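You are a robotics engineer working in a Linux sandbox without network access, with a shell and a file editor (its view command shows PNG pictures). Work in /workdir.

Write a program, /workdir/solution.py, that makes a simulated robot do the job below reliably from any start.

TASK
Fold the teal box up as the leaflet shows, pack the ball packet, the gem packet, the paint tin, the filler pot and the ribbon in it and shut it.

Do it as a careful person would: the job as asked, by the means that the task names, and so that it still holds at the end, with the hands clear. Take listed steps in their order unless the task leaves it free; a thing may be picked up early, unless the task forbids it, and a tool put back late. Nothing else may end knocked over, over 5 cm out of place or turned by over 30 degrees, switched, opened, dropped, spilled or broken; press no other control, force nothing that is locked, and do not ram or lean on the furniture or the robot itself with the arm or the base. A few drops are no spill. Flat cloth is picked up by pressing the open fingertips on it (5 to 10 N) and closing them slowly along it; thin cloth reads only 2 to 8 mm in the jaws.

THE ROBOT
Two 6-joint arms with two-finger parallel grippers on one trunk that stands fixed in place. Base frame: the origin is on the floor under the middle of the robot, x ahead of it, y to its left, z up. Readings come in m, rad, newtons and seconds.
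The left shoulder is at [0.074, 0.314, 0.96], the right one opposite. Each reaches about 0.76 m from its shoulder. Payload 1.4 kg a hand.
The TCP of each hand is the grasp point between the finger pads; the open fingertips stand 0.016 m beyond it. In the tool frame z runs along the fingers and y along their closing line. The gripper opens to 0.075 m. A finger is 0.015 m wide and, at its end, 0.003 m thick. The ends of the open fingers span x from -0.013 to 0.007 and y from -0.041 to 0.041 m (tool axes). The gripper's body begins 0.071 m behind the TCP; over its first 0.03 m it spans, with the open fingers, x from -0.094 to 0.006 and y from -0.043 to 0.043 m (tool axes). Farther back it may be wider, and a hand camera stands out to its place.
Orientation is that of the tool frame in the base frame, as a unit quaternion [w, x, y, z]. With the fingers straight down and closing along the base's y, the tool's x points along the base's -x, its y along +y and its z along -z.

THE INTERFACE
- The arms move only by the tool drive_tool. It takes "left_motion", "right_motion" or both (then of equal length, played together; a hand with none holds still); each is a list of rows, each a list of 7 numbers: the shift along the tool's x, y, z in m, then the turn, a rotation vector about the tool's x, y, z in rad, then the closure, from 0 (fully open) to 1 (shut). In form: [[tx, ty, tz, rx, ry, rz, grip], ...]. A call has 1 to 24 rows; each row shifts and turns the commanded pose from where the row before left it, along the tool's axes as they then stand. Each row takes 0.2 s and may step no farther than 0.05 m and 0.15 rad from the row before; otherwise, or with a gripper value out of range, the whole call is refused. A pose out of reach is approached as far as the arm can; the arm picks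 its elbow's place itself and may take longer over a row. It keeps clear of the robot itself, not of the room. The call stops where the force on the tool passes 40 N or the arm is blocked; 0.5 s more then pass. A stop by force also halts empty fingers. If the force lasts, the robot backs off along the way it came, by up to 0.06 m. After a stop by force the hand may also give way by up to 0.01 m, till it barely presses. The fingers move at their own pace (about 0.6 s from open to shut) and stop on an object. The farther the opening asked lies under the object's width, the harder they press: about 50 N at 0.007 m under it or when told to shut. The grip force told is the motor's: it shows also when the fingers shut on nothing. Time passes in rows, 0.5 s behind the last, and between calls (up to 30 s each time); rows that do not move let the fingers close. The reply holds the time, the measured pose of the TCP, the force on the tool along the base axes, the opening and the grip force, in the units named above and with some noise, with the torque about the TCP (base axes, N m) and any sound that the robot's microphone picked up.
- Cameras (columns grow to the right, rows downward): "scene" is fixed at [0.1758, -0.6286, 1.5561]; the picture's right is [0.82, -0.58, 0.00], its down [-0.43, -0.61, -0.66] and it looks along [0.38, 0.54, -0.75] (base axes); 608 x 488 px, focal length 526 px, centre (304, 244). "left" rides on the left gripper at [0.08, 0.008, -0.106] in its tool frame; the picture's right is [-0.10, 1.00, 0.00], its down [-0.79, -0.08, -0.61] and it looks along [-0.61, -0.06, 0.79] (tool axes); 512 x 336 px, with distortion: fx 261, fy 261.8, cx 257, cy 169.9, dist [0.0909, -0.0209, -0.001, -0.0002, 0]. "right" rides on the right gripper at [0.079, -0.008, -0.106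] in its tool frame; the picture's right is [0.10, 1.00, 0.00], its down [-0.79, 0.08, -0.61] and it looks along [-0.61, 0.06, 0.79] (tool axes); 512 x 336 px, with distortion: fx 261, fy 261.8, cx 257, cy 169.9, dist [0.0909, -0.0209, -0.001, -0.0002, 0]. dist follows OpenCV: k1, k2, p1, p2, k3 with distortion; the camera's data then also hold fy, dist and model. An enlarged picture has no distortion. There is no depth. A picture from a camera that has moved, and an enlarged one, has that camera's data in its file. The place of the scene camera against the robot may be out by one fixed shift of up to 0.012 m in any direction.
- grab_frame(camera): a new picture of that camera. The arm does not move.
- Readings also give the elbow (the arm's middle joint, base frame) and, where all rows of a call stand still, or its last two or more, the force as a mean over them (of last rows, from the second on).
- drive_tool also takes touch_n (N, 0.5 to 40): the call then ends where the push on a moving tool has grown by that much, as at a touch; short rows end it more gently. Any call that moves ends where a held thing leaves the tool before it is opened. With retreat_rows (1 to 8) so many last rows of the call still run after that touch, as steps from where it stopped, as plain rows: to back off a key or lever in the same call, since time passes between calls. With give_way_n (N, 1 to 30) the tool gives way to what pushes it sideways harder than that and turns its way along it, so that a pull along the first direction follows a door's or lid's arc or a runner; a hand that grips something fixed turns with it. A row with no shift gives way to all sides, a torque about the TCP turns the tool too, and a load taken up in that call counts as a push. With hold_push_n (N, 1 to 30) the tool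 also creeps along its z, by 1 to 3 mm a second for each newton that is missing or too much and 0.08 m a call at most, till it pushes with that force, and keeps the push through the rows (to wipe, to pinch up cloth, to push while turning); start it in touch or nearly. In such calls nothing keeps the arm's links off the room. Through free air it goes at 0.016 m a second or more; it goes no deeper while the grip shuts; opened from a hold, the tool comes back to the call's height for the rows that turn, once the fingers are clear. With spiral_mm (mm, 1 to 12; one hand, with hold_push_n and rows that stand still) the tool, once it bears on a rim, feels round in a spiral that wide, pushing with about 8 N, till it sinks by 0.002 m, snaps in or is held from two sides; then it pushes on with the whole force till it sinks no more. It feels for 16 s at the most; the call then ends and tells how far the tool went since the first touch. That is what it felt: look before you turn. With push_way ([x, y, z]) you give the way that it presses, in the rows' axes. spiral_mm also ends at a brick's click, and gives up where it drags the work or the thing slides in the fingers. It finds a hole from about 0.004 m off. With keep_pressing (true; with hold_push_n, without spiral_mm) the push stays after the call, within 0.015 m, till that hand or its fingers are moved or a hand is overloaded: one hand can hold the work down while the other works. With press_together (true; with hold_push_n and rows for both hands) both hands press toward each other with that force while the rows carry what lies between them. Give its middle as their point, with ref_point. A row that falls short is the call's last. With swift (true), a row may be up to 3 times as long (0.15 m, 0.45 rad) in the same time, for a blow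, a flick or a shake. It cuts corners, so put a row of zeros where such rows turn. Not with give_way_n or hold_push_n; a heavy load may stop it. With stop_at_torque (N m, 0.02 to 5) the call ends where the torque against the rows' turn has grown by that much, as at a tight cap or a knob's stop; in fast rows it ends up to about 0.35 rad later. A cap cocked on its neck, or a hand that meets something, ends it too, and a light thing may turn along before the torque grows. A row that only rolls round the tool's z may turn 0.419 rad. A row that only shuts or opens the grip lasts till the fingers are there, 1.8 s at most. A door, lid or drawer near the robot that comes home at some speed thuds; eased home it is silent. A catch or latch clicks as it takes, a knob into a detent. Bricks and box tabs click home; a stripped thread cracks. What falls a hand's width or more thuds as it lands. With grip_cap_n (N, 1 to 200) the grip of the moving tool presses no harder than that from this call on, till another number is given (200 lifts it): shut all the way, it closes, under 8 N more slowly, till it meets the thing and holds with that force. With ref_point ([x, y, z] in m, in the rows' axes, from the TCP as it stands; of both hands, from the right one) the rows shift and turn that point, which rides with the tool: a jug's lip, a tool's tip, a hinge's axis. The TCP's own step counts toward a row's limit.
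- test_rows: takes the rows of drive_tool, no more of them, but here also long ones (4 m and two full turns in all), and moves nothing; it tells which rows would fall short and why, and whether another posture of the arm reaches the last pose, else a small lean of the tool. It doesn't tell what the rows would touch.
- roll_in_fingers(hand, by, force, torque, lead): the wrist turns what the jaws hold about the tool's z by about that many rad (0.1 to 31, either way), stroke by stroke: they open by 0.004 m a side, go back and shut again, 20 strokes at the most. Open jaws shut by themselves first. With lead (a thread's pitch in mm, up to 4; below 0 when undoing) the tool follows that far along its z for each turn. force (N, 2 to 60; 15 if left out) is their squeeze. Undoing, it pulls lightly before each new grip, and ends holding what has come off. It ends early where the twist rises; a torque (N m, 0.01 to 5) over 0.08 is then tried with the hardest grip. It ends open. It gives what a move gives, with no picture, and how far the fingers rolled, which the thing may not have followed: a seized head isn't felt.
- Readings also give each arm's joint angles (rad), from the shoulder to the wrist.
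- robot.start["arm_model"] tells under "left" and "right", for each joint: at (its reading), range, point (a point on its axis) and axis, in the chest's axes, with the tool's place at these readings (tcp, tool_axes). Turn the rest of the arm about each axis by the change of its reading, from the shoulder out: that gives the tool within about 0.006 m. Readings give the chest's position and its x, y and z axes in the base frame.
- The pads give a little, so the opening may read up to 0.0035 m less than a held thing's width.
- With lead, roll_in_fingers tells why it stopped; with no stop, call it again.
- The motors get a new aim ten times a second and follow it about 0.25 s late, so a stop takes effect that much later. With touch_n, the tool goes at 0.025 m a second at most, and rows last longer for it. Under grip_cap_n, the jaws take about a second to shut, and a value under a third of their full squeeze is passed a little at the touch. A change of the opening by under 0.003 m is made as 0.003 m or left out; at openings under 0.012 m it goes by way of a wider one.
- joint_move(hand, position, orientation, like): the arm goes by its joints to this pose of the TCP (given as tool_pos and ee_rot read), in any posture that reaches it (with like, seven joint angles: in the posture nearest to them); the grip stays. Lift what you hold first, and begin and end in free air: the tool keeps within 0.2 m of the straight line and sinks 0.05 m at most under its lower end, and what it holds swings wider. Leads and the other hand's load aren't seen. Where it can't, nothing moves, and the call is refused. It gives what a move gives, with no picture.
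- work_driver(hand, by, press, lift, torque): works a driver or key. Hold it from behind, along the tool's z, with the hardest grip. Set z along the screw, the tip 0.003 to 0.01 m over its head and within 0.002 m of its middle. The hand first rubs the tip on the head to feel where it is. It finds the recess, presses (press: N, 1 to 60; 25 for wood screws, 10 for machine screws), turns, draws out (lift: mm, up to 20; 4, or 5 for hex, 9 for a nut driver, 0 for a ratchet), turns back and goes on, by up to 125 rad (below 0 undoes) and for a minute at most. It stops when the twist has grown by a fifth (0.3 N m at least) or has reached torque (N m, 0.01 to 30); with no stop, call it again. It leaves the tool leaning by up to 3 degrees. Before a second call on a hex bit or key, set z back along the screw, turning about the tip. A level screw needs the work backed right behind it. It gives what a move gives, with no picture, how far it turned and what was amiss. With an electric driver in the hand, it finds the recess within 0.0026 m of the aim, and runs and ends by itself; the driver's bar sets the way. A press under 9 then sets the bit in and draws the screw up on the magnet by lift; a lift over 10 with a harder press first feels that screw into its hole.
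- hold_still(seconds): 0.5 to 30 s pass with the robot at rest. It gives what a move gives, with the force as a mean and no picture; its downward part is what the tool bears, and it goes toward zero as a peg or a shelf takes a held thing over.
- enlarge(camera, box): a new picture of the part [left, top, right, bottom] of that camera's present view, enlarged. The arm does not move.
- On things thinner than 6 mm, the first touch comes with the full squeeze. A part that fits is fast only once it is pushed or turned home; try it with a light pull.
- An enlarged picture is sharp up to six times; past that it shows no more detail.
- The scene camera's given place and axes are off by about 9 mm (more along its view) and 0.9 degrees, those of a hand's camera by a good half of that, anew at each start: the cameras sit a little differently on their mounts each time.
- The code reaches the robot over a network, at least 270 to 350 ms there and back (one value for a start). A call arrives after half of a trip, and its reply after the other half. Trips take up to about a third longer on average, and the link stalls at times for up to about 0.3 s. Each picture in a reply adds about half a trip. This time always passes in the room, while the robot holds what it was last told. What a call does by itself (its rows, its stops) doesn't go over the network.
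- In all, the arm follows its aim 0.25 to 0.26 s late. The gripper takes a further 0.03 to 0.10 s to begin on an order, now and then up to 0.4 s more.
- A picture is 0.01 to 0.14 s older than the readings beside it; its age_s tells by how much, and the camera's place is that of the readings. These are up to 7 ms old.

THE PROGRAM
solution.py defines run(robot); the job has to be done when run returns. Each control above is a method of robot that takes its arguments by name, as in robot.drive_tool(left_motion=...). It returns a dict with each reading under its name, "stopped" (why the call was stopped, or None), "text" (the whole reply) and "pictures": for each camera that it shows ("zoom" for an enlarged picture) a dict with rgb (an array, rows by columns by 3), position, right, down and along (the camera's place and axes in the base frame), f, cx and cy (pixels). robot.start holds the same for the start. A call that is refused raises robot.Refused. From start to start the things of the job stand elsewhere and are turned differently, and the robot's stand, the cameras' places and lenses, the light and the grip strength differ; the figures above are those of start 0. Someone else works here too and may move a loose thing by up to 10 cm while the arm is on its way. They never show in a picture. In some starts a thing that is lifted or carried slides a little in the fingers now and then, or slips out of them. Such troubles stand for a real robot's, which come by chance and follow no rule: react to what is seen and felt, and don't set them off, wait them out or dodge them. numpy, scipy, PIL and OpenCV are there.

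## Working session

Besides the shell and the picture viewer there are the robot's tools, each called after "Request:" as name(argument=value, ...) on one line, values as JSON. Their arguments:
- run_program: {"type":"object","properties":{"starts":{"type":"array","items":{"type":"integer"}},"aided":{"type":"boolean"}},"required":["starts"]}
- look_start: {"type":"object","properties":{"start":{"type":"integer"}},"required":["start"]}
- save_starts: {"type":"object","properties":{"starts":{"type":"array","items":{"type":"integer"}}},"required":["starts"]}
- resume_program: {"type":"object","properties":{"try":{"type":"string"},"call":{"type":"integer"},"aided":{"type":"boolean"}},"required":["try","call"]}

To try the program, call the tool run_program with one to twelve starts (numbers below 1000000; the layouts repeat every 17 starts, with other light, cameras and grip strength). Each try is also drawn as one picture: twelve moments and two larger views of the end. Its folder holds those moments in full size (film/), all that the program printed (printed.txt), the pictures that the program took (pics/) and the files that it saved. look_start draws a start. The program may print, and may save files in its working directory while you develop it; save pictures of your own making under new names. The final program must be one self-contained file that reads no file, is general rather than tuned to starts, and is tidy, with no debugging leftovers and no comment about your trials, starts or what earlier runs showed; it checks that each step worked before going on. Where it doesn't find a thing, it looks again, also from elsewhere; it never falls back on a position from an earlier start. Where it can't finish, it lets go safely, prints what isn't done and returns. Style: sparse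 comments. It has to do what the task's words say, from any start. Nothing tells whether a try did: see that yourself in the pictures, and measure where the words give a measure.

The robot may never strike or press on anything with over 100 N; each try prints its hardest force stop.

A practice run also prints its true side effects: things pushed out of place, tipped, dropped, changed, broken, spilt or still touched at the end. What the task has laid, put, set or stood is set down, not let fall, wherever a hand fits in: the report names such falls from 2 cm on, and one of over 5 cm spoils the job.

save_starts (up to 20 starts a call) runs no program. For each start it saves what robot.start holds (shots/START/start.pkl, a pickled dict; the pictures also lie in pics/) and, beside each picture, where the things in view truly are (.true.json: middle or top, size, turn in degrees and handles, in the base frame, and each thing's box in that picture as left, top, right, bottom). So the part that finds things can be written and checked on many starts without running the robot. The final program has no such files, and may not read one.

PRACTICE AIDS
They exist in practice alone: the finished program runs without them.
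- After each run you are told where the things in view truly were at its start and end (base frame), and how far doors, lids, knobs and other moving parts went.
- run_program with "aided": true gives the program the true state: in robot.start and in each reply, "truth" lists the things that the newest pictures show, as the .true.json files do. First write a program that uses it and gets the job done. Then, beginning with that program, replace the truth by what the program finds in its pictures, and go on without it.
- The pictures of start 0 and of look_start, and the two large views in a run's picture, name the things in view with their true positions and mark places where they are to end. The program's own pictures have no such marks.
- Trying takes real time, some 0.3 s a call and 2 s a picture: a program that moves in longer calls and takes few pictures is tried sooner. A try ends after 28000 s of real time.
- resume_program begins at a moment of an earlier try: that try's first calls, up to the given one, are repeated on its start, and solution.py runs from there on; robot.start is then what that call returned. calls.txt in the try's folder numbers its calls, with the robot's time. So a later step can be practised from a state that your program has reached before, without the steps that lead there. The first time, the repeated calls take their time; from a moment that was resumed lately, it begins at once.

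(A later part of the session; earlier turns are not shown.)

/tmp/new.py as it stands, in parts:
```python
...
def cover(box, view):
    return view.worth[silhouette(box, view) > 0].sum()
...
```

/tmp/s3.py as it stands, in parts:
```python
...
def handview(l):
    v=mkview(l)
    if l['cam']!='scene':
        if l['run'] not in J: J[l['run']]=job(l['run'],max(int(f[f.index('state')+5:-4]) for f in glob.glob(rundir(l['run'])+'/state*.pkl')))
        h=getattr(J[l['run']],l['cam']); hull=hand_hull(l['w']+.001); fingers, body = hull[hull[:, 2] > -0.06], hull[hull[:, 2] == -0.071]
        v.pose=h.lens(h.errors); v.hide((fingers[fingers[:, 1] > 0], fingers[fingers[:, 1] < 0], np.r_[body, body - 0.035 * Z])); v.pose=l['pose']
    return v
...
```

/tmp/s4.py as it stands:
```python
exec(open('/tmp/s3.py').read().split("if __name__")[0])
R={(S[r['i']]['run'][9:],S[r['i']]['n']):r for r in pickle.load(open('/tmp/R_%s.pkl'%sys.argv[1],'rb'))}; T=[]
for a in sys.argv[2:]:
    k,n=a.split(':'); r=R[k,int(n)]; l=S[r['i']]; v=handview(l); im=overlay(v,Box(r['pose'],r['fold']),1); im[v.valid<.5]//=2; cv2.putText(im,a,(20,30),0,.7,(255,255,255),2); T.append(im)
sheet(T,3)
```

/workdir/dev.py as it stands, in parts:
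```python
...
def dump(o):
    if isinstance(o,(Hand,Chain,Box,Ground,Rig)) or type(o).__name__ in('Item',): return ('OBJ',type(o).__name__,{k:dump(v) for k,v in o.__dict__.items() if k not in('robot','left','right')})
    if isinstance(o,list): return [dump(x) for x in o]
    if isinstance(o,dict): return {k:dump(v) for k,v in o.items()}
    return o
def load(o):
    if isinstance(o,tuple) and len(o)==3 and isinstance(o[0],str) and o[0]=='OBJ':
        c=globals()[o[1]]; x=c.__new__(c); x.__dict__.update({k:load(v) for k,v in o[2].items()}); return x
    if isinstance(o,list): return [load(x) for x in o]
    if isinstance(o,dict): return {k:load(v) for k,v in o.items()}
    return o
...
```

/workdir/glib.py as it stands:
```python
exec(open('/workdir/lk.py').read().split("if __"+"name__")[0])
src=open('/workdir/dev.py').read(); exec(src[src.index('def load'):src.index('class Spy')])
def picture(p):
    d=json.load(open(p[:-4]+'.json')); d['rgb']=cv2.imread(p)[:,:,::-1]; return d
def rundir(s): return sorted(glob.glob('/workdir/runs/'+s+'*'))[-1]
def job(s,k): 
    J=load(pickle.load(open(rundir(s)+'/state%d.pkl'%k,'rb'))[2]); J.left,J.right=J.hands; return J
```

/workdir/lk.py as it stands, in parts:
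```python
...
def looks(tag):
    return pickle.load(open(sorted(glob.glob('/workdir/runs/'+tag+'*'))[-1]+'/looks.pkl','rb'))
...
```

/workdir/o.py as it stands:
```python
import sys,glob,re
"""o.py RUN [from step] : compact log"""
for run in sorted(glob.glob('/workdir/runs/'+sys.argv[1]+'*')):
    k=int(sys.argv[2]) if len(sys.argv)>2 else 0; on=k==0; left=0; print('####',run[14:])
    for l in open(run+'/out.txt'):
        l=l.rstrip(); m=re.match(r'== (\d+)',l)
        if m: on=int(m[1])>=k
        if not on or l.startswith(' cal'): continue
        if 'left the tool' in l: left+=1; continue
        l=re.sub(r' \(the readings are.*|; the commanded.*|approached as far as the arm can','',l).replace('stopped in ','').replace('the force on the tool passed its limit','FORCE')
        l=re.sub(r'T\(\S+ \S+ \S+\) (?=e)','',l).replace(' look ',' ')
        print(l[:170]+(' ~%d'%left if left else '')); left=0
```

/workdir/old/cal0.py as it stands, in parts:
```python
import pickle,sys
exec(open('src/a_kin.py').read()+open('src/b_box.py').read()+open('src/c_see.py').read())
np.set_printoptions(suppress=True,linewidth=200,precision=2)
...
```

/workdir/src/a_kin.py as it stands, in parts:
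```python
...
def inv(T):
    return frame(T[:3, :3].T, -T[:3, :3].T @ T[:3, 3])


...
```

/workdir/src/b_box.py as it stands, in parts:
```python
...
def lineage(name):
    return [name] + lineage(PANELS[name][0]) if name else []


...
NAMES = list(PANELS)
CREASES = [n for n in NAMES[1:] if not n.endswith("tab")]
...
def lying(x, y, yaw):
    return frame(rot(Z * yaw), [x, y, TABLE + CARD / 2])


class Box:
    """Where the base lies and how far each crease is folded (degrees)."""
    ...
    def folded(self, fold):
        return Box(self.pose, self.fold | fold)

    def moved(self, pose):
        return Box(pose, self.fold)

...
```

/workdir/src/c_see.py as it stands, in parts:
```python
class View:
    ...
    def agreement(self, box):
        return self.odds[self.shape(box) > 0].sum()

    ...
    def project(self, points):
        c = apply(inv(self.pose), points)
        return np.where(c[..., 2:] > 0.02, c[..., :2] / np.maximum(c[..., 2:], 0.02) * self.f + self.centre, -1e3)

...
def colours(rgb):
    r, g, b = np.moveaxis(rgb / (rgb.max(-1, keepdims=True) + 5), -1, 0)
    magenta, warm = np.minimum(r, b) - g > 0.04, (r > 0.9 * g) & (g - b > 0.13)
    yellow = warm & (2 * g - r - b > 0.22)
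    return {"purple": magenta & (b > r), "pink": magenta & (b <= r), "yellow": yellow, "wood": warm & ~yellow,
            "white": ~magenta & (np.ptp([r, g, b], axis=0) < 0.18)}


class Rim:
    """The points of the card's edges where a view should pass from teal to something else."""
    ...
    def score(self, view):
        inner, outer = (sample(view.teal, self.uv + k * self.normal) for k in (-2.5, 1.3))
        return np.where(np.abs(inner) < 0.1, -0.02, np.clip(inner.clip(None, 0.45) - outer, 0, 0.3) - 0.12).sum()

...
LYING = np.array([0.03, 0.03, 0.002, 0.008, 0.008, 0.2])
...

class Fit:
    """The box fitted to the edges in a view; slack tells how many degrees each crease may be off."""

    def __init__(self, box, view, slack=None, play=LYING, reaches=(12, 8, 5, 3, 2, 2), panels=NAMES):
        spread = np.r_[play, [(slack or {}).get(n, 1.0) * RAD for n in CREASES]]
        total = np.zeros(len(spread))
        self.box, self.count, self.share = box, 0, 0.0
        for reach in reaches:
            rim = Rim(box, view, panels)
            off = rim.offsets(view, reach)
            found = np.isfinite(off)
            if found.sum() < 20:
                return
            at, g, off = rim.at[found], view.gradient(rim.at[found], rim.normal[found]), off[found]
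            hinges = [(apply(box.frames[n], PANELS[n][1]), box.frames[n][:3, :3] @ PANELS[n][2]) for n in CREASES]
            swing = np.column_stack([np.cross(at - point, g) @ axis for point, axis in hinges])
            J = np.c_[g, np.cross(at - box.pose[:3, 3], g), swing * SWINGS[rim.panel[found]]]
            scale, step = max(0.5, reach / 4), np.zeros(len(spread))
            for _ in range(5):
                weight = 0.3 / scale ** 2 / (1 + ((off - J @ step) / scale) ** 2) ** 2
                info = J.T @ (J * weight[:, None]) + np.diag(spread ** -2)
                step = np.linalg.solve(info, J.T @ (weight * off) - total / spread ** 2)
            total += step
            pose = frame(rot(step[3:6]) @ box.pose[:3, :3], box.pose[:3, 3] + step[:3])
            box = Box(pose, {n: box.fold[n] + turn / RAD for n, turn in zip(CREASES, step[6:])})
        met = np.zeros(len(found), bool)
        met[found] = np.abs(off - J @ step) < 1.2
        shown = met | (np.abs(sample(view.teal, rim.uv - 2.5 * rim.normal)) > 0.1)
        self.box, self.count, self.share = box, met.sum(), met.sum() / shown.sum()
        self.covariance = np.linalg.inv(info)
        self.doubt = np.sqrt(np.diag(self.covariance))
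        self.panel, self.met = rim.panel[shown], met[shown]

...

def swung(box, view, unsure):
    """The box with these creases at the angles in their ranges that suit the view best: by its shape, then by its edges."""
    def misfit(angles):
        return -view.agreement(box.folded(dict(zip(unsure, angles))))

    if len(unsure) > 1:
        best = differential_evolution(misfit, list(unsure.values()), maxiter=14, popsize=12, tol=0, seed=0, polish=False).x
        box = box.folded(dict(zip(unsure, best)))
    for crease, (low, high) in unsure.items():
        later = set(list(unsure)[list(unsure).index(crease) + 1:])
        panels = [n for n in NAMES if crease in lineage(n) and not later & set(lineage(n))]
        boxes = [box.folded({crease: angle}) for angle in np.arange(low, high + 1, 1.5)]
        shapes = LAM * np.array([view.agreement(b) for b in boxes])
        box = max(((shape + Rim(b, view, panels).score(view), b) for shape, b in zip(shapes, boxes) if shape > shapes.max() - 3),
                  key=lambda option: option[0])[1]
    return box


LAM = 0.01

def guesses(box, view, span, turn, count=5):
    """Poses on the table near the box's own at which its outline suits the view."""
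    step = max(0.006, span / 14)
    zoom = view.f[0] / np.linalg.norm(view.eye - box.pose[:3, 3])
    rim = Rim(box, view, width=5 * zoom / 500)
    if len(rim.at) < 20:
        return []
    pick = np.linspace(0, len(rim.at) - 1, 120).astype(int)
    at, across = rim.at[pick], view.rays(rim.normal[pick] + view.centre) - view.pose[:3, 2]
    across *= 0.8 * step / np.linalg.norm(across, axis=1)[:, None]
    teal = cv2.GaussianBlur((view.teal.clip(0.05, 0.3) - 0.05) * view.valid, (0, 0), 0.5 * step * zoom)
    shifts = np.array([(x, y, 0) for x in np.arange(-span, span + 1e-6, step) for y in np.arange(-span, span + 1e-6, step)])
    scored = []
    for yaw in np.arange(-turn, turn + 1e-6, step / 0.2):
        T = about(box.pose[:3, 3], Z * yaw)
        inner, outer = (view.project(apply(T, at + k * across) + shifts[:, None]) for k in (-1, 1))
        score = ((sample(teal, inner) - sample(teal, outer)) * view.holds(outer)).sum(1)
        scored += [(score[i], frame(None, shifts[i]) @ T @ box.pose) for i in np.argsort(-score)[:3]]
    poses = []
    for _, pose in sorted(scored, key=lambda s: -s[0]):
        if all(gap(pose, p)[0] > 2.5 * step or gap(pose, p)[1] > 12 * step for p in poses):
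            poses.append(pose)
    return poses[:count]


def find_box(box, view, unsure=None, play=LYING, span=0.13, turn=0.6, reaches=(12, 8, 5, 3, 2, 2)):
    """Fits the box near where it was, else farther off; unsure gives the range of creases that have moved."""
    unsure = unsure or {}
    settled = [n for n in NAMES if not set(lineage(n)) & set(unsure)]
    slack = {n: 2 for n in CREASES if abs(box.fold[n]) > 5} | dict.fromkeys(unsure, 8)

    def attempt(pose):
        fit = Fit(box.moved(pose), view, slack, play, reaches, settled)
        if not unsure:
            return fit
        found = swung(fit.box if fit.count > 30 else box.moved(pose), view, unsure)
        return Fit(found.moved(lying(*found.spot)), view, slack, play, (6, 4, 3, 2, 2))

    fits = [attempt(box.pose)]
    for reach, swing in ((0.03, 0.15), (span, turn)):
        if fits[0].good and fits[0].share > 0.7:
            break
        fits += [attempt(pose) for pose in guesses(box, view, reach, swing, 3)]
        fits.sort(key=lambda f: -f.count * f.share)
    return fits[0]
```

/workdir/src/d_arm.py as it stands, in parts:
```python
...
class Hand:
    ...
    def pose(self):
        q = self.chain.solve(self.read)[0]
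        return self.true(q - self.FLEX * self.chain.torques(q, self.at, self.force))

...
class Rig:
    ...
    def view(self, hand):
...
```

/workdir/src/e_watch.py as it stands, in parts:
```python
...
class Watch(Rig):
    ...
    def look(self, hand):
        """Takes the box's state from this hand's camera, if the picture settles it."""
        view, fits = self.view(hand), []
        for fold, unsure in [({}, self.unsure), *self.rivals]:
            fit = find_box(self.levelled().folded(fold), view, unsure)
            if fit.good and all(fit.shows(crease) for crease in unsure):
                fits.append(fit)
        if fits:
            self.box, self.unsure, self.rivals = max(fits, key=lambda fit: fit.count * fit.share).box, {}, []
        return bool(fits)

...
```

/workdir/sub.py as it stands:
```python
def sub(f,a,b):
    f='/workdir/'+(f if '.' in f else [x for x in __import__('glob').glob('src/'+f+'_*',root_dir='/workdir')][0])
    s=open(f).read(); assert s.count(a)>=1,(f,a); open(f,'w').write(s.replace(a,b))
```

```bash
cd /workdir && python3 o.py 074_start22 10 | head -80; cat /tmp/tk.py
```

```text
#### 074_start22
== 10 shutting the lid #735 t=1515
  #744 steady [-43.3  78.1  51.7] T(0.379 -0.048 1) top 80 inner 99 nbe 86 fbe 87
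 #757 r n119 0.88 UNSHOWN e(2 -9 0.8 z1.8) back 20/? lid 4/-0 flap 65/61
 #760 r n264 0.84 e(9 -7 0.4 z0.7) back 23/? lid -0/-0 flap 61/61 nw 90/94
  #760 prop T(0.379 -0.049 1) top 80 inner 99 flap 61 nw 94
  #768 swung 8 T(0.379 -0.050 1) top 80 inner 99 lid 60 flap 61 nw 94
  #771 tuck [62, 0, 70, 34] T(0.379 -0.050 1) top 80 inner 99 lid 61 flap 65 nw 94 fw 88
  #774 tuck [63, -4, 85, 28] T(0.379 -0.050 1) top 80 inner 99 lid 63 flap 78 nw 94 fw 88
  #777 tuck [65, -7, 102, 25] T(0.379 -0.050 1) top 80 inner 99 lid 70 flap 90 nw 94 fw 88
  #780 tuck [66, -9, 116, 25] T(0.379 -0.050 1) top 80 inner 99 lid 72 flap 95 nw 93 fw 88
  #783 tuck [69, -10, 118, 24] T(0.379 -0.050 1) top 80 inner 99 lid 74 flap 94 nw 93 fw 88
  #786 tuck [73, -10, 116, 24] T(0.379 -0.050 1) top 80 inner 99 lid 78 flap 93 nw 93 fw 88
  #789 tuck [78, -10, 112, 20] T(0.379 -0.050 1) top 81 inner 98 lid 78 flap 92 nw 93 fw 88
 #792 r n63 0.83 e(3 -4 0.1 z-0.4) lid 75/78 flap 95/89 nw 89/93
Trouble with shutting the lid: the flap isn't in
  ! #794 row 7 (left hand): the arm was blocked (hand on the other arm)
The left hand can't withdraw: row 7 (left hand): the arm was blocked (hand on the other arm)
 #803 r n80 1.00 UNSHOWN e(8 -3 -0.4 z0.0) back 85/86 lid 83/? flap 50/?
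 #807 r n230 0.84 e(10 -7 -0.2 z-0.7) back 87/? lid 80/79 flap 78/92 nw 89/93
  #816 steady [-42.8  77.7  51.2] T(0.378 -0.056 3) top 81 inner 98 flap 69 nbe 88 nw 93 fbe 88
  #819 press (89, 81, 10, 52) 0.0001 T(0.378 -0.056 3) top 81 inner 98 back 45 nbe 88 nw 93 fbe 88
  #821 press (89, 86, 15, 52) -0.0003 T(0.378 -0.056 3) top 81 inner 98 back 45 nbe 88 nw 93 fbe 88
  #823 press (90, 90, 15, 52) -0.0013 T(0.378 -0.056 3) top 81 inner 98 back 45 nbe 88 nw 93 fbe 88
  #825 press (90, 92, 15, 52) -0.0006 T(0.378 -0.056 3) top 81 inner 98 back 45 nbe 88 nw 93 fbe 88
 #831 r n57 0.81 BAD e(7 -7 -0.3 z0.0) lid 89/? flap 89/69 nw 89/93
 #834 r n183 0.78 e(10 -5 -0.2 z-1.4) lid 85/44 flap 89/69 nw 89/93
Trouble with shutting the lid: the lid doesn't stay shut
  #848 steady [-42.   76.7  51.6] T(0.378 -0.068 3) top 81 inner 98 nbe 87 fbe 88
  #852 press (89, 81, 10, 52) 0.0143 T(0.378 -0.068 3) top 82 inner 98 lid 76 flap 52 nw 93 fw 88
  #854 press (89, 86, 15, 52) 0.0228 T(0.378 -0.068 3) front 89 top 82 inner 97 lid 77 flap 49 nw 93 fw 88
  #856 press (90, 90, 15, 52) 0.0312 T(0.378 -0.068 3) front 89 top 82 inner 97 lid 77 flap 47 nw 93 fw 88
  ! #857 row 1 (right hand): FORCE at 40 N
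Trouble with shutting the lid: row 1 (right hand): FORCE at 40 N
  #875 steady [-41.6  77.9  51. ] T(0.387 -0.069 4) top 85 inner 94 nbe 88 nw 92
  #879 press (89, 81, 10, 52) 0.0082 T(0.413 -0.017 42) top 91 inner 88 lid 71 flap -58 nw 90 fw 88
  #881 press (89, 86, 15, 52) 0.0098 T(0.413 -0.017 42) top 91 inner 88 lid 71 flap -58 nw 90 fw 88
  #883 press (90, 90, 15, 52) 0.0193 T(0.413 -0.017 42) top 91 inner 88 lid 71 flap -58 nw 90 fw 88
  #885 press (90, 92, 15, 52) 0.0227 T(0.413 -0.017 42) top 91 inner 88 lid 71 flap -58 nw 90 fw 88
 #891 r n41 0.22 BAD e(36 39 -34.6 z-0.3) top 80/91 inner 99/88 lid 87/70 flap 89/-0
 #894 r n138 0.67 e(10 -5 -0.2 z-1.0) top 80/91 inner 99/88 lid 90/56 flap 89/-0
== end #899 t=1884 T(0.424 -0.003 30) nw 90
exec(open('/workdir/glib.py').read())
run=sys.argv[1]; J=job(run,11); C=pickle.load(open(rundir(run)+'/calls.pkl','rb')); L=looks(run)
B=Box(*[l for l in L if l['n']<int(sys.argv[2])][-1]['fit'][:2]); h=J.right; h.force=NO_FORCE
TN={'teal box lid':'lid','teal box lid flap':'flap','teal box back wall':'back'}
for n,name,kw,r in C:
    if int(sys.argv[2])<=n<=int(sys.argv[3]):
        if 'right_tool_pos' in r:
            h.note(r); T=inv(B.pose)@h.pose; w=h.opening
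            s=np.sign(T[1,1]); print(n,name[:5],'front',apply(T,TIP+Y*s*w/2)*1e3,'rear',apply(T,TIP-Y*s*w/2)*1e3,'tilt %.0f'%(np.arctan2(T[1,2],-T[2,2])/RAD),'w%.1f %.0fN'%(w*1e3,h.squeeze),np.array(r['right_ft_force']))
        if 'truth' in r: print('     ',{TN[t['name']]:t['now'] for t in r['truth'] if t['name'] in TN})
J.box=B
for step in ((62, 0, 70, 32), (63, -4, 85, 28), (65, -6, 100, 26), (68, -8, 112, 25), (73, -8, 114, 24), (77, -10, 112, 20)):
    T,w=J.tucking(*step); T=inv(B.pose)@T; s=np.sign(T[1,1]); print(step,'front',apply(T,TIP+Y*s*w/2)*1e3,'rear',apply(T,TIP-Y*s*w/2)*1e3,round(w*1e3,1))
for lid,flap in ((60,60),(62,67),(68,74),(71,81),(74,88),(78,89),(82,94)):
    F=Box(np.eye(4),{'back':88,'lid':lid,'flap':flap}).frames; print(lid,flap,'edge',apply(F['flap'],[0,-.3024,-CARD/2])*1e3,'tip',apply(F['flap'],[0,-.3453,-CARD/2])*1e3)
fs=sorted(glob.glob(rundir(run)+'/pics/*left.png'),key=lambda f:int(f.split('/')[-1].split('_')[0]))[-6:]; T=[]
Bl=Box(*[l for l in L if l['cam']=='left'][-1]['fit'][:2])
for f in fs:
    v=View(picture(f)); v.pose=J.left.camera(v); fit=find_box(Bl.folded({'back':88,'lid':70,'flap':80,'near wing':89,'far wing':89}),v,{'lid':(50,92),'flap':(50,125)})
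    print(fit.count,round(fit.share,2),fit.good,[(round(fit.box.fold[c]),fit.shows(c)) for c in('back','lid','flap')] if fit.count else ''); T.append(overlay(v,fit.box,1))
sheet(T,3)
```

```bash
cd /workdir && cat > /tmp/set.py <<'E'
"""collect looks with truth"""
import pickle,glob,sys,numpy as np
TN={'right side':'near','left side':'far','right front ear':'near front ear','left front ear':'far front ear','right back ear':'near back ear','left back ear':'far back ear','front wall':'front','wall top':'top','inner wall':'inner','back wall':'back','lid':'lid','lid flap':'flap','right lid wing':'near wing','left lid wing':'far wing'}
def folds(truth):
    F={TN[t['name'][9:]]:t['now'] for t in truth if t['name'][9:] in TN}; T={t['name'][9:]:t for t in truth}
    if 'back' not in F and 'lid' in T:
        z=T['lid']['pivot'][2]-.7414; slope=np.degrees(np.arctan2(T['lid']['centre'][2]-T['lid']['pivot'][2],T['lid']['pivot'][1]-T['lid']['centre'][1]))%360
        slope=slope-360*(slope>300)
        if abs(T['lid']['axis'][2])<.05: F['back']=slope-T['lid']['now']
    return F
S=[]
for run in sorted(sum((glob.glob('/workdir/runs/'+p+'*') for p in sys.argv[1:]),[])):
    try: L=pickle.load(open(run+'/looks.pkl','rb')); C=pickle.load(open(run+'/calls.pkl','rb'))
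    except Exception as e: continue
    seen={n:folds(r['truth']) for n,_,_,r in C if 'truth' in r}
    for l in L:
        b=l['T'].get('teal box')
        if not b or b['tilt']>5: continue
        F={}
        for n in sorted(seen,key=lambda n:-(n-l['n'] if n>=l['n'] else 1000+l['n']-n)):
            if n<=l['n']+10: F.update(seen[n])
        l['w']=([.075]+[r[l['cam']+'_gripper_width'] for n,_,_,r in C if n<=l['n'] and l['cam']+'_gripper_width' in r])[-1]
        l['F']=F; l['run']=run[14:]; l['now']=seen.get(l['n'],{}); S.append(l)
pickle.dump(S,open('/tmp/set.pkl','wb')); print(len(S),sum(bool(l['unsure']) for l in S))
E
python3 /tmp/set.py 074 && time python3 /tmp/s3.py a "l['unsure'] and not (l['run'][-2:]=='23' and l['n']>755)"
```

```text
1252 428
start17 146 LOST 65 0.76 {'far': '10/21 d5.9?'} 
start18 589 WRONG 129 0.90 {'flap': '13/18 d1.9'} 
start18 815 WRONG 102 0.82 {'back': '17/30 d1.5', 'lid': '19/-1 d2.2', 'flap': '49/64 d2.3'} 
start18 850 LOST 59 0.66 {'lid': '81/85 d1.6'} 
start18 867 WRONG 148 0.78 {'lid': '80/92 d1.1'} 
start19 130 LOST 172 0.97 {'far': '11/18 d3.7?'} 
start19 781 WRONG 153 0.85 {'back': '83/87 d1.3', 'lid': '89/85 d1.3', 'flap': '68/92 d1.1'} 
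start20 774 WRONG 102 0.77 {'back': '20/30 d1.4', 'lid': '17/-0 d2.1', 'flap': '47/62 d2.4'} 
start20 824 WRONG 121 0.74 {'back': '53/41 d2.8', 'lid': '15/25 d2.8', 'flap': '93/71 d2.8'} off
start20 829 WRONG 85 0.69 {'back': '60/41 d1.0', 'lid': '6/25 d1.2', 'flap': '90/71 d2.1'} off
start20 834 WRONG 122 0.76 {'back': '54/41 d2.9', 'lid': '14/25 d2.8', 'flap': '92/71 d2.7'} off
start20 839 WRONG 131 0.77 {'back': '51/41 d2.6', 'lid': '17/25 d2.5', 'flap': '89/71 d2.7'} off
start22 312 LOST 77 0.61 {'front': '45/40 d1.3?', 'top': '70/52 d2.5?'} 
start22 539 LOST 132 0.88 {'flap': '14/18 d3.3?'} 
start22 894 WRONG 128 0.70 {'lid': '90/56 d2.0'} off
start25 127 LOST 163 0.98 {'far': '10/16 d3.8?'} 
start25 763 WRONG 111 0.91 {'back': '22/23 d1.0', 'lid': '-0/-0 d1.4', 'flap': '71/61 d2.6'} 
start25 796 LOST 46 0.61 {'lid': '80/82 d1.5?'} 
start28 150 LOST 56 0.82 {'near': '82/81 d0.8'} 
start28 810 WRONG 62 0.97 {'lid': '89/95 d1.7'} 
start29 120 WRONG 64 0.86 {'far': '14/6 d2.9'} 
start29 157 LOST 114 0.84 {'far': '85/85 d0.5'} 
start31 211 LOST 123 0.69 {'near': '80/74 d6.9?', 'near back ear': '88/88 d0.5'} 
start31 250 LOST 230 0.86 {'near': '72/72 d0.4', 'near front ear': '86/77 d4.4?'} 
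start31 752 WRONG 109 0.85 {'back': '20/27 d1.7', 'lid': '10/-0 d2.8', 'flap': '59/62 d2.7'} 
start33 281 LOST 213 0.80 {'near': '71/71 d0.4', 'near front ear': '81/77 d2.7?'} 
back                     n 22 old ok  11 wrong  0 | new ok  11 wrong  0 | right angle  11  0.5s
back,lid,flap            n 27 old ok  11 wrong  2 | new ok  16 wrong  5 | right angle  16  1.1s
back,lid,flap (off)      n  4 old ok   1 wrong  0 | new ok   0 wrong  4 | right angle   0  3.6s
back,w                   n 35 old ok  10 wrong  1 | new ok  13 wrong  0 | right angle  23  0.7s
flap                     n 23 old ok  22 wrong  0 | new ok  21 wrong  1 | right angle  22  0.3s
front                    n  4 old ok   2 wrong  0 | new ok   2 wrong  0 | right angle   2  1.3s
front,top                n 60 old ok  22 wrong  0 | new ok  22 wrong  0 | right angle  46  0.7s
front,top (off)          n  4 old ok   0 wrong  0 | new ok   0 wrong  0 | right angle   1  3.3s
lid                      n 19 old ok  14 wrong  2 | new ok  14 wrong  2 | right angle  17  0.7s
lid (off)                n  6 old ok   0 wrong  3 | new ok   0 wrong  1 | right angle   1  2.0s
side                     n 69 old ok  64 wrong  0 | new ok  58 wrong  1 | right angle  61  0.4s
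side,be                  n 22 old ok  22 wrong  0 | new ok  21 wrong  0 | right angle  21  0.9s
side,fe                  n 26 old ok  22 wrong  0 | new ok  23 wrong  0 | right angle  25  0.9s
w                        n 57 old ok  53 wrong  0 | new ok  53 wrong  0 | right angle  55  0.3s
real	2m43.247s
user	4m16.575s
sys	0m1.102s
```

```bash
cd /workdir && python3 /tmp/s4.py a 17:146 19:130 25:127 28:150 29:157 18:867 18:815 20:774 19:781
```

```text
(no output)
```

View /workdir/pics/t.png

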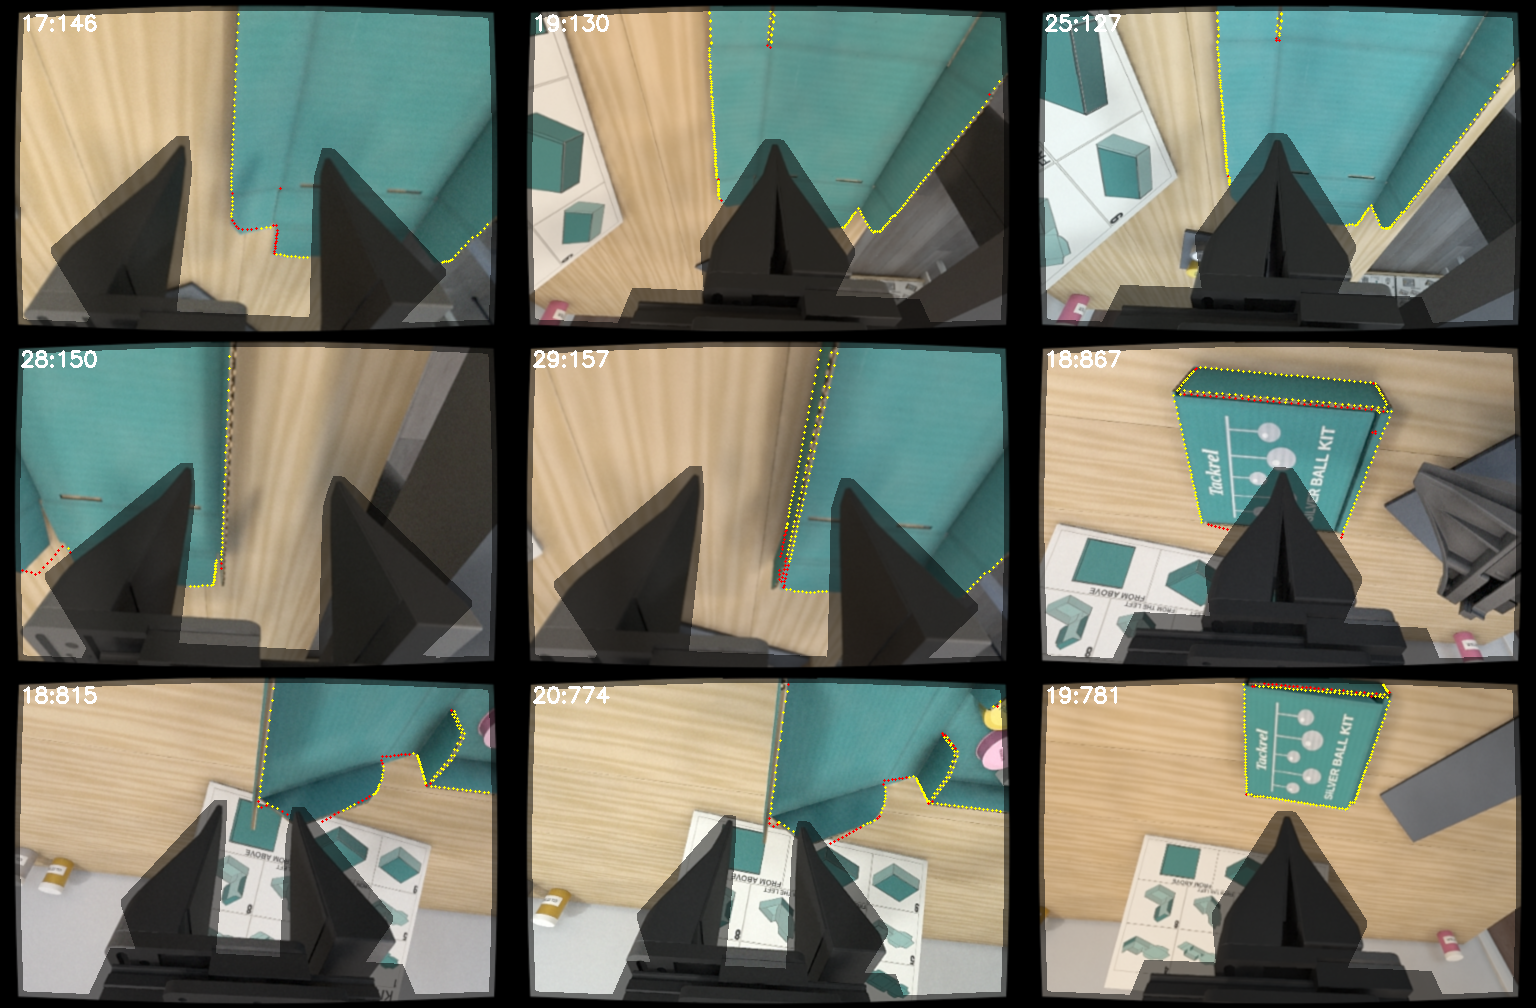

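```bash
cd /workdir && cat sub.py && python3 - <<'E'
from sub import sub
sub('c','''        """Leaves out what these convex things cover."""
        for points in parts:
            cv2.fillConvexPoly(self.valid, cv2.convexHull(np.int32(self.project(points))), 0)
        self.valid = cv2.erode(self.valid, np.ones((7, 7)))
''','''        """Leaves out the grey things that lie within these convex hulls."""
        within = np.zeros_like(self.valid)
        for points in parts:
            cv2.fillConvexPoly(within, cv2.convexHull(np.int32(self.project(points))), 1)
        grey = np.float32((self.teal < 0.15) & ~colours(self.rgb)["wood"]) * cv2.dilate(within, np.ones((7, 7)))
        self.valid *= 1 - cv2.dilate(cv2.erode(grey, np.ones((4, 4))), np.ones((9, 9)))
''')
sub('c','''        odds = np.where(self.teal > 0.18, 1, np.where(colours(self.rgb)["wood"], -1, -0.3)) * self.valid
''','''        card = np.float32(self.teal > 0.18)
        odds = np.where(colours(self.rgb)["wood"], -1, -0.3) * (1 - cv2.dilate(card, np.ones((5, 5))))
        odds = (odds + card) * self.valid
''')
E
time python3 /tmp/s3.py b "l['unsure'] and not (l['run'][-2:]=='23' and l['n']>755)"
```

```text
def sub(f,a,b):
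    f='/workdir/'+(f if '.' in f else [x for x in __import__('glob').glob('src/'+f+'_*',root_dir='/workdir')][0])
    s=open(f).read(); assert s.count(a)>=1,(f,a); open(f,'w').write(s.replace(a,b))
start17 146 LOST 67 0.71 {'far': '10/21 d5.8?'} 
start18 815 WRONG 105 0.83 {'back': '18/30 d1.4', 'lid': '17/-1 d2.1', 'flap': '51/64 d2.3'} 
start18 867 WRONG 166 0.74 {'lid': '61/92 d2.7'} 
start20 774 WRONG 143 0.88 {'back': '25/30 d1.1', 'lid': '6/-0 d1.7', 'flap': '61/62 d0.9'} 
start20 829 WRONG 85 0.69 {'back': '60/41 d1.2', 'lid': '6/25 d1.4', 'flap': '89/71 d2.2'} off
start22 792 LOST 45 0.57 {'lid': '61/78 d1.6?'} 
start22 807 WRONG 206 0.82 {'back': '87/86 d0.6', 'lid': '80/79 d0.7', 'flap': '78/92 d0.9'} 
start22 834 WRONG 179 0.78 {'lid': '85/44 d0.8'} off
start22 894 WRONG 129 0.67 {'lid': '90/56 d2.0'} off
start23 449 LOST 75 0.84 {'near wing': '-2/22 d4.7?'} 
start25 127 LOST 179 0.98 {'far': '12/16 d3.5?'} 
start25 796 LOST 50 0.62 {'lid': '80/82 d1.5?'} 
start28 810 WRONG 68 0.97 {'lid': '89/95 d1.7'} 
start29 157 LOST 119 0.79 {'far': '85/85 d0.5'} 
start31 250 LOST 245 0.88 {'near': '72/72 d0.4', 'near front ear': '83/77 d2.9?'} 
start31 752 WRONG 123 0.93 {'back': '23/27 d1.0', 'lid': '5/-0 d1.4', 'flap': '64/62 d1.5'} 
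start33 323 WRONG 136 0.83 {'front': '35/41 d2.3', 'top': '15/7 d3.0'} 
back                     n 22 old ok  11 wrong  0 | new ok  11 wrong  0 | right angle  11  0.5s
back,lid,flap            n 27 old ok  11 wrong  2 | new ok  17 wrong  4 | right angle  17  1.3s
back,lid,flap (off)      n  4 old ok   1 wrong  0 | new ok   2 wrong  1 | right angle   2  4.0s
back,w                   n 35 old ok  10 wrong  1 | new ok  12 wrong  0 | right angle  24  0.7s
flap                     n 23 old ok  22 wrong  0 | new ok  22 wrong  0 | right angle  22  0.3s
front                    n  4 old ok   2 wrong  0 | new ok   2 wrong  0 | right angle   2  1.5s
front,top                n 60 old ok  22 wrong  0 | new ok  22 wrong  1 | right angle  47  0.8s
front,top (off)          n  4 old ok   0 wrong  0 | new ok   0 wrong  0 | right angle   2  3.4s
lid                      n 19 old ok  14 wrong  2 | new ok  14 wrong  2 | right angle  16  0.8s
lid (off)                n  6 old ok   0 wrong  3 | new ok   0 wrong  2 | right angle   1  2.0s
side                     n 69 old ok  64 wrong  0 | new ok  61 wrong  0 | right angle  65  0.4s
side,be                  n 22 old ok  22 wrong  0 | new ok  22 wrong  0 | right angle  22  0.7s
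side,fe                  n 26 old ok  22 wrong  0 | new ok  25 wrong  0 | right angle  25  0.9s
w                        n 57 old ok  53 wrong  0 | new ok  52 wrong  0 | right angle  54  0.3s
real	3m22.177s
user	4m32.842s
sys	0m0.721s
```

```bash
cd /workdir && python3 /tmp/s4.py b 18:867 22:834 22:894 20:829 22:792 33:323
```

```text
(no output)
```

View /workdir/pics/t.png

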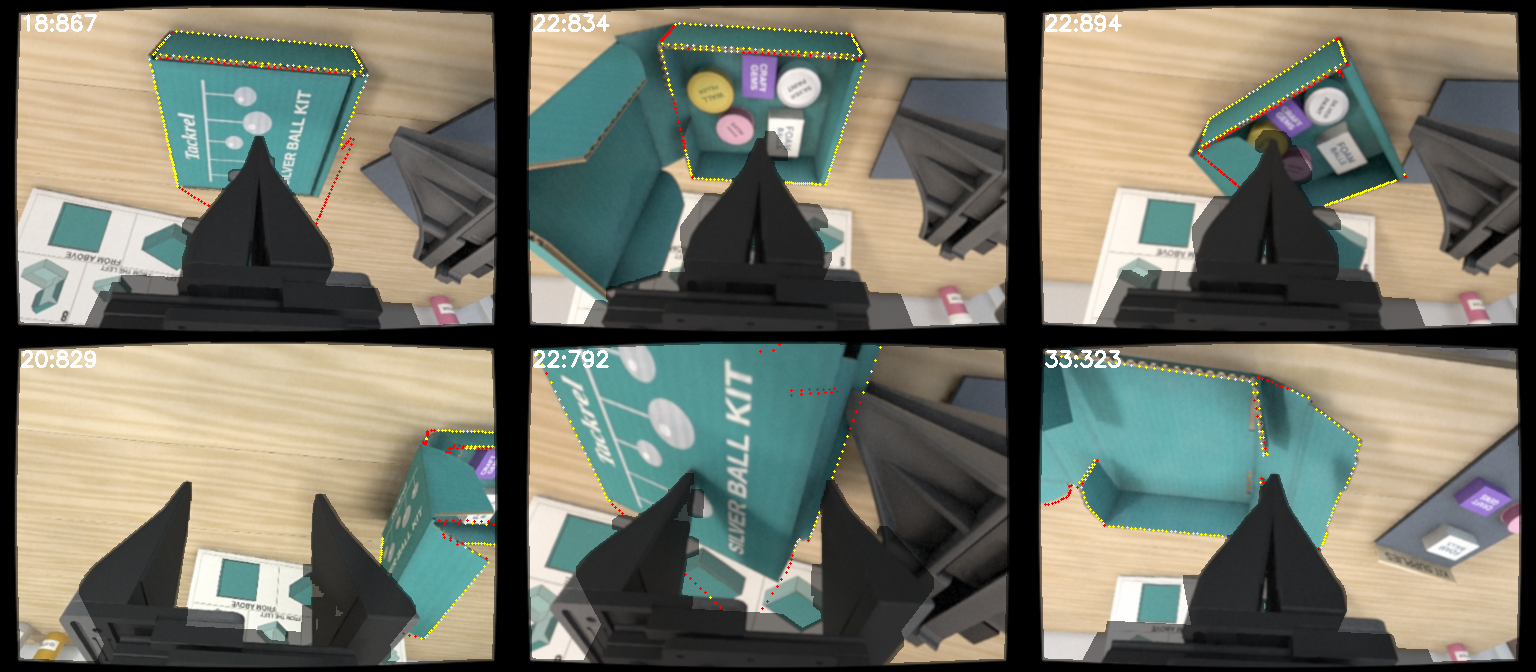

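```bash
cd /workdir && cat > /tmp/s5.py <<'E'
exec(open('/tmp/s3.py').read().split("if __name__")[0])
for a in sys.argv[1:]:
    k,n=a.split(':'); l=[l for l in S if l['run'][9:]==k and l['n']==int(n)][0]; v=handview(l); box=Box(*l['box']); U=l['unsure']
    settled = [n for n in NAMES if not set(lineage(n)) & set(U)]
    slack = {n: 2 for n in CREASES if abs(box.fold[n]) > 5} | dict.fromkeys(U, 8)
    f=Fit(box,v,slack,LYING,(12,8,5,3,2,2),settled); print(a,U,f.count,f.share,(f.box.pose[:3,3]-box.pose[:3,3])*1e3,{c:l['F'].get(c) for c in('back','lid','flap')})
    b=f.box; panels=[n for n in NAMES if 'lid' in lineage(n)]
    for lid in range(58,97,3):
        c=b.folded({'lid':lid}); g=Fit(c.moved(lying(*c.spot)),v,slack,LYING,(6,4,3,2,2))
        print(lid,'%.0f %.1f'%(v.agreement(c),Rim(c,v,panels).score(v)),'->%.0f %.0f n%d %.2f %.0f'%(g.box.fold['back'],g.box.fold['lid'],g.count,g.share,v.agreement(g.box)))
E
python3 /tmp/s5.py 18:867 28:810
```

```text
18:867 {'lid': (40, 94)} 155 0.824468085106383 [ 4.1 -0.   1.5] {'back': np.float64(87.5), 'lid': 92.5, 'flap': 87.2}
58 5261 2.0 ->87 58 n168 0.70 5270
61 5284 2.5 ->87 59 n168 0.70 5274
64 5346 4.7 ->87 59 n167 0.70 5286
67 5402 1.3 ->87 64 n164 0.78 5343
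70 5425 0.2 ->87 70 n151 0.73 5437
73 5461 -2.0 ->87 80 n148 0.75 5560
76 5502 -0.1 ->87 80 n149 0.75 5559
79 5553 2.4 ->87 80 n148 0.75 5559
82 5568 -0.7 ->87 82 n154 0.76 5574
85 5588 -0.2 ->87 86 n154 0.77 5596
88 5610 0.8 ->87 93 n162 0.79 5635
91 5628 0.7 ->87 93 n179 0.84 5641
94 5628 0.2 ->87 94 n166 0.82 5643
28:810 {'lid': (40, 94)} 39 0.975 [-1.6 -2.4  0.3] {'back': np.float64(87.5475854282985), 'lid': 94.6, 'flap': 85.2}
58 5740 -2.4 ->90 64 n45 0.63 6246
61 5895 -1.3 ->90 65 n45 0.62 6286
64 6083 2.6 ->90 66 n45 0.62 6325
67 6268 3.4 ->90 67 n46 0.62 6331
70 6424 0.1 ->90 70 n49 0.66 6447
73 6566 -0.4 ->90 73 n50 0.67 6579
76 6697 -2.2 ->90 79 n41 0.64 6890
79 6830 -1.4 ->90 84 n44 0.70 7026
82 6934 -0.8 ->90 89 n69 0.97 7149
85 7068 0.7 ->90 89 n68 0.97 7152
88 7142 3.2 ->90 89 n68 0.97 7152
91 7148 0.0 ->90 91 n61 0.95 7137
94 7148 0.0 ->90 94 n61 0.95 7137
```

```bash
cd /workdir && python3 - <<'E'
from sub import sub
s=open('src/c_see.py').read()
a=s.index('def swung'); b=s.index('def guesses')
s=s[:a]+'''def swung(box, view, unsure):
    """The box with these creases at the angles in their ranges that suit the view best: by its shape, and by its edges."""
    def folded(angles):
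        return box.folded(dict(zip(unsure, angles)))

    search = differential_evolution(lambda angles: -view.agreement(folded(angles)), list(unsure.values()),
                                    maxiter=5 * len(unsure), popsize=12, tol=0, seed=0, polish=False)
    shaped = edged = folded(search.x)
    for i, (crease, (low, high)) in enumerate(unsure.items()):
        panels = [n for n in NAMES if crease in lineage(n) and not set(list(unsure)[i + 1:]) & set(lineage(n))]
        boxes = [edged.folded({crease: angle}) for angle in np.arange(low, high + 1, 1.5)]
        shapes = 0.01 * np.array([view.agreement(b) for b in boxes])
        edged = max(((shape + Rim(b, view, panels).score(view), b) for shape, b in zip(shapes, boxes)
                     if shape > shapes.max() - 3), key=lambda option: option[0])[1]
    return shaped, edged


'''+s[b:]
open('src/c_see.py','w').write(s)
sub('c','''        found = swung(fit.box if fit.count > 30 else box.moved(pose), view, unsure)
        return Fit(found.moved(lying(*found.spot)), view, slack, play, (6, 4, 3, 2, 2))
''','''        found = swung(fit.box if fit.count > 30 else box.moved(pose), view, unsure)
        return max((Fit(b.moved(lying(*b.spot)), view, slack, play, (6, 4, 3, 2, 2)) for b in found), key=lambda f: f.merit)
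''')
sub('c',"fits.sort(key=lambda f: -f.count * f.share)","fits.sort(key=lambda f: -f.merit)")
sub('c',"self.box, self.count, self.share = box, 0, 0.0","self.box, self.count, self.share, self.merit = box, 0, 0.0, -np.inf")
sub('c',"        self.covariance = np.linalg.inv(info)\n","        self.merit = self.count * self.share + LAM * view.agreement(box)\n        self.covariance = np.linalg.inv(info)\n")
sub('c','class Fit:','LAM = 0.02\n\n\nclass Fit:')
sub('e',"key=lambda fit: fit.count * fit.share","key=lambda fit: fit.merit")
E
time python3 /tmp/s3.py c "l['unsure'] and not (l['run'][-2:]=='23' and l['n']>755)"
```

```text
start18 815 WRONG 105 0.83 {'back': '18/30 d1.4', 'lid': '17/-1 d2.1', 'flap': '51/64 d2.3'} 
start20 774 WRONG 143 0.88 {'back': '25/30 d1.1', 'lid': '6/-0 d1.7', 'flap': '61/62 d0.9'} 
start20 829 WRONG 86 0.69 {'back': '60/41 d1.1', 'lid': '6/25 d1.3', 'flap': '90/71 d2.2'} off
start22 792 LOST 47 0.60 {'lid': '61/78 d1.6?'} 
start22 834 WRONG 179 0.78 {'lid': '85/44 d0.8'} off
start22 894 WRONG 129 0.67 {'lid': '90/56 d2.0'} off
start23 449 LOST 76 0.87 {'near wing': '-1/22 d4.8?'} 
start23 742 WRONG 84 0.82 {'lid': '91/40 d1.8'} off
start25 127 LOST 180 0.99 {'far': '12/16 d3.3?'} 
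start25 763 WRONG 109 0.89 {'back': '22/23 d0.9', 'lid': '-1/-0 d1.4', 'flap': '71/61 d2.6'} 
start25 796 LOST 51 0.62 {'lid': '80/82 d1.5?'} 
start28 810 WRONG 68 0.97 {'lid': '89/95 d1.7'} 
start29 157 LOST 119 0.79 {'far': '85/85 d0.5'} 
start31 250 LOST 245 0.88 {'near': '72/72 d0.4', 'near front ear': '83/77 d2.9?'} 
start31 752 WRONG 123 0.93 {'back': '23/27 d1.0', 'lid': '5/-0 d1.4', 'flap': '64/62 d1.5'} 
start33 323 WRONG 136 0.83 {'front': '35/41 d2.3', 'top': '15/7 d3.0'} 
back                     n 22 old ok  11 wrong  0 | new ok  11 wrong  0 | right angle  13  0.8s
back,lid,flap            n 27 old ok  11 wrong  2 | new ok  16 wrong  4 | right angle  16  1.5s
back,lid,flap (off)      n  4 old ok   1 wrong  0 | new ok   2 wrong  1 | right angle   2  4.7s
back,w                   n 35 old ok  10 wrong  1 | new ok  12 wrong  0 | right angle  23  0.8s
flap                     n 23 old ok  22 wrong  0 | new ok  22 wrong  0 | right angle  22  0.4s
front                    n  4 old ok   2 wrong  0 | new ok   2 wrong  0 | right angle   2  2.1s
front,top                n 60 old ok  22 wrong  0 | new ok  22 wrong  1 | right angle  50  0.7s
front,top (off)          n  4 old ok   0 wrong  0 | new ok   0 wrong  0 | right angle   2  3.5s
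lid                      n 19 old ok  14 wrong  2 | new ok  14 wrong  1 | right angle  17  1.2s
lid (off)                n  6 old ok   0 wrong  3 | new ok   0 wrong  3 | right angle   1  2.6s
side                     n 69 old ok  64 wrong  0 | new ok  65 wrong  0 | right angle  69  0.6s
side,be                  n 22 old ok  22 wrong  0 | new ok  22 wrong  0 | right angle  22  0.8s
side,fe                  n 26 old ok  22 wrong  0 | new ok  25 wrong  0 | right angle  25  0.9s
w                        n 57 old ok  53 wrong  0 | new ok  53 wrong  0 | right angle  55  0.4s
real	3m22.027s
user	5m22.584s
sys	0m0.925s
```

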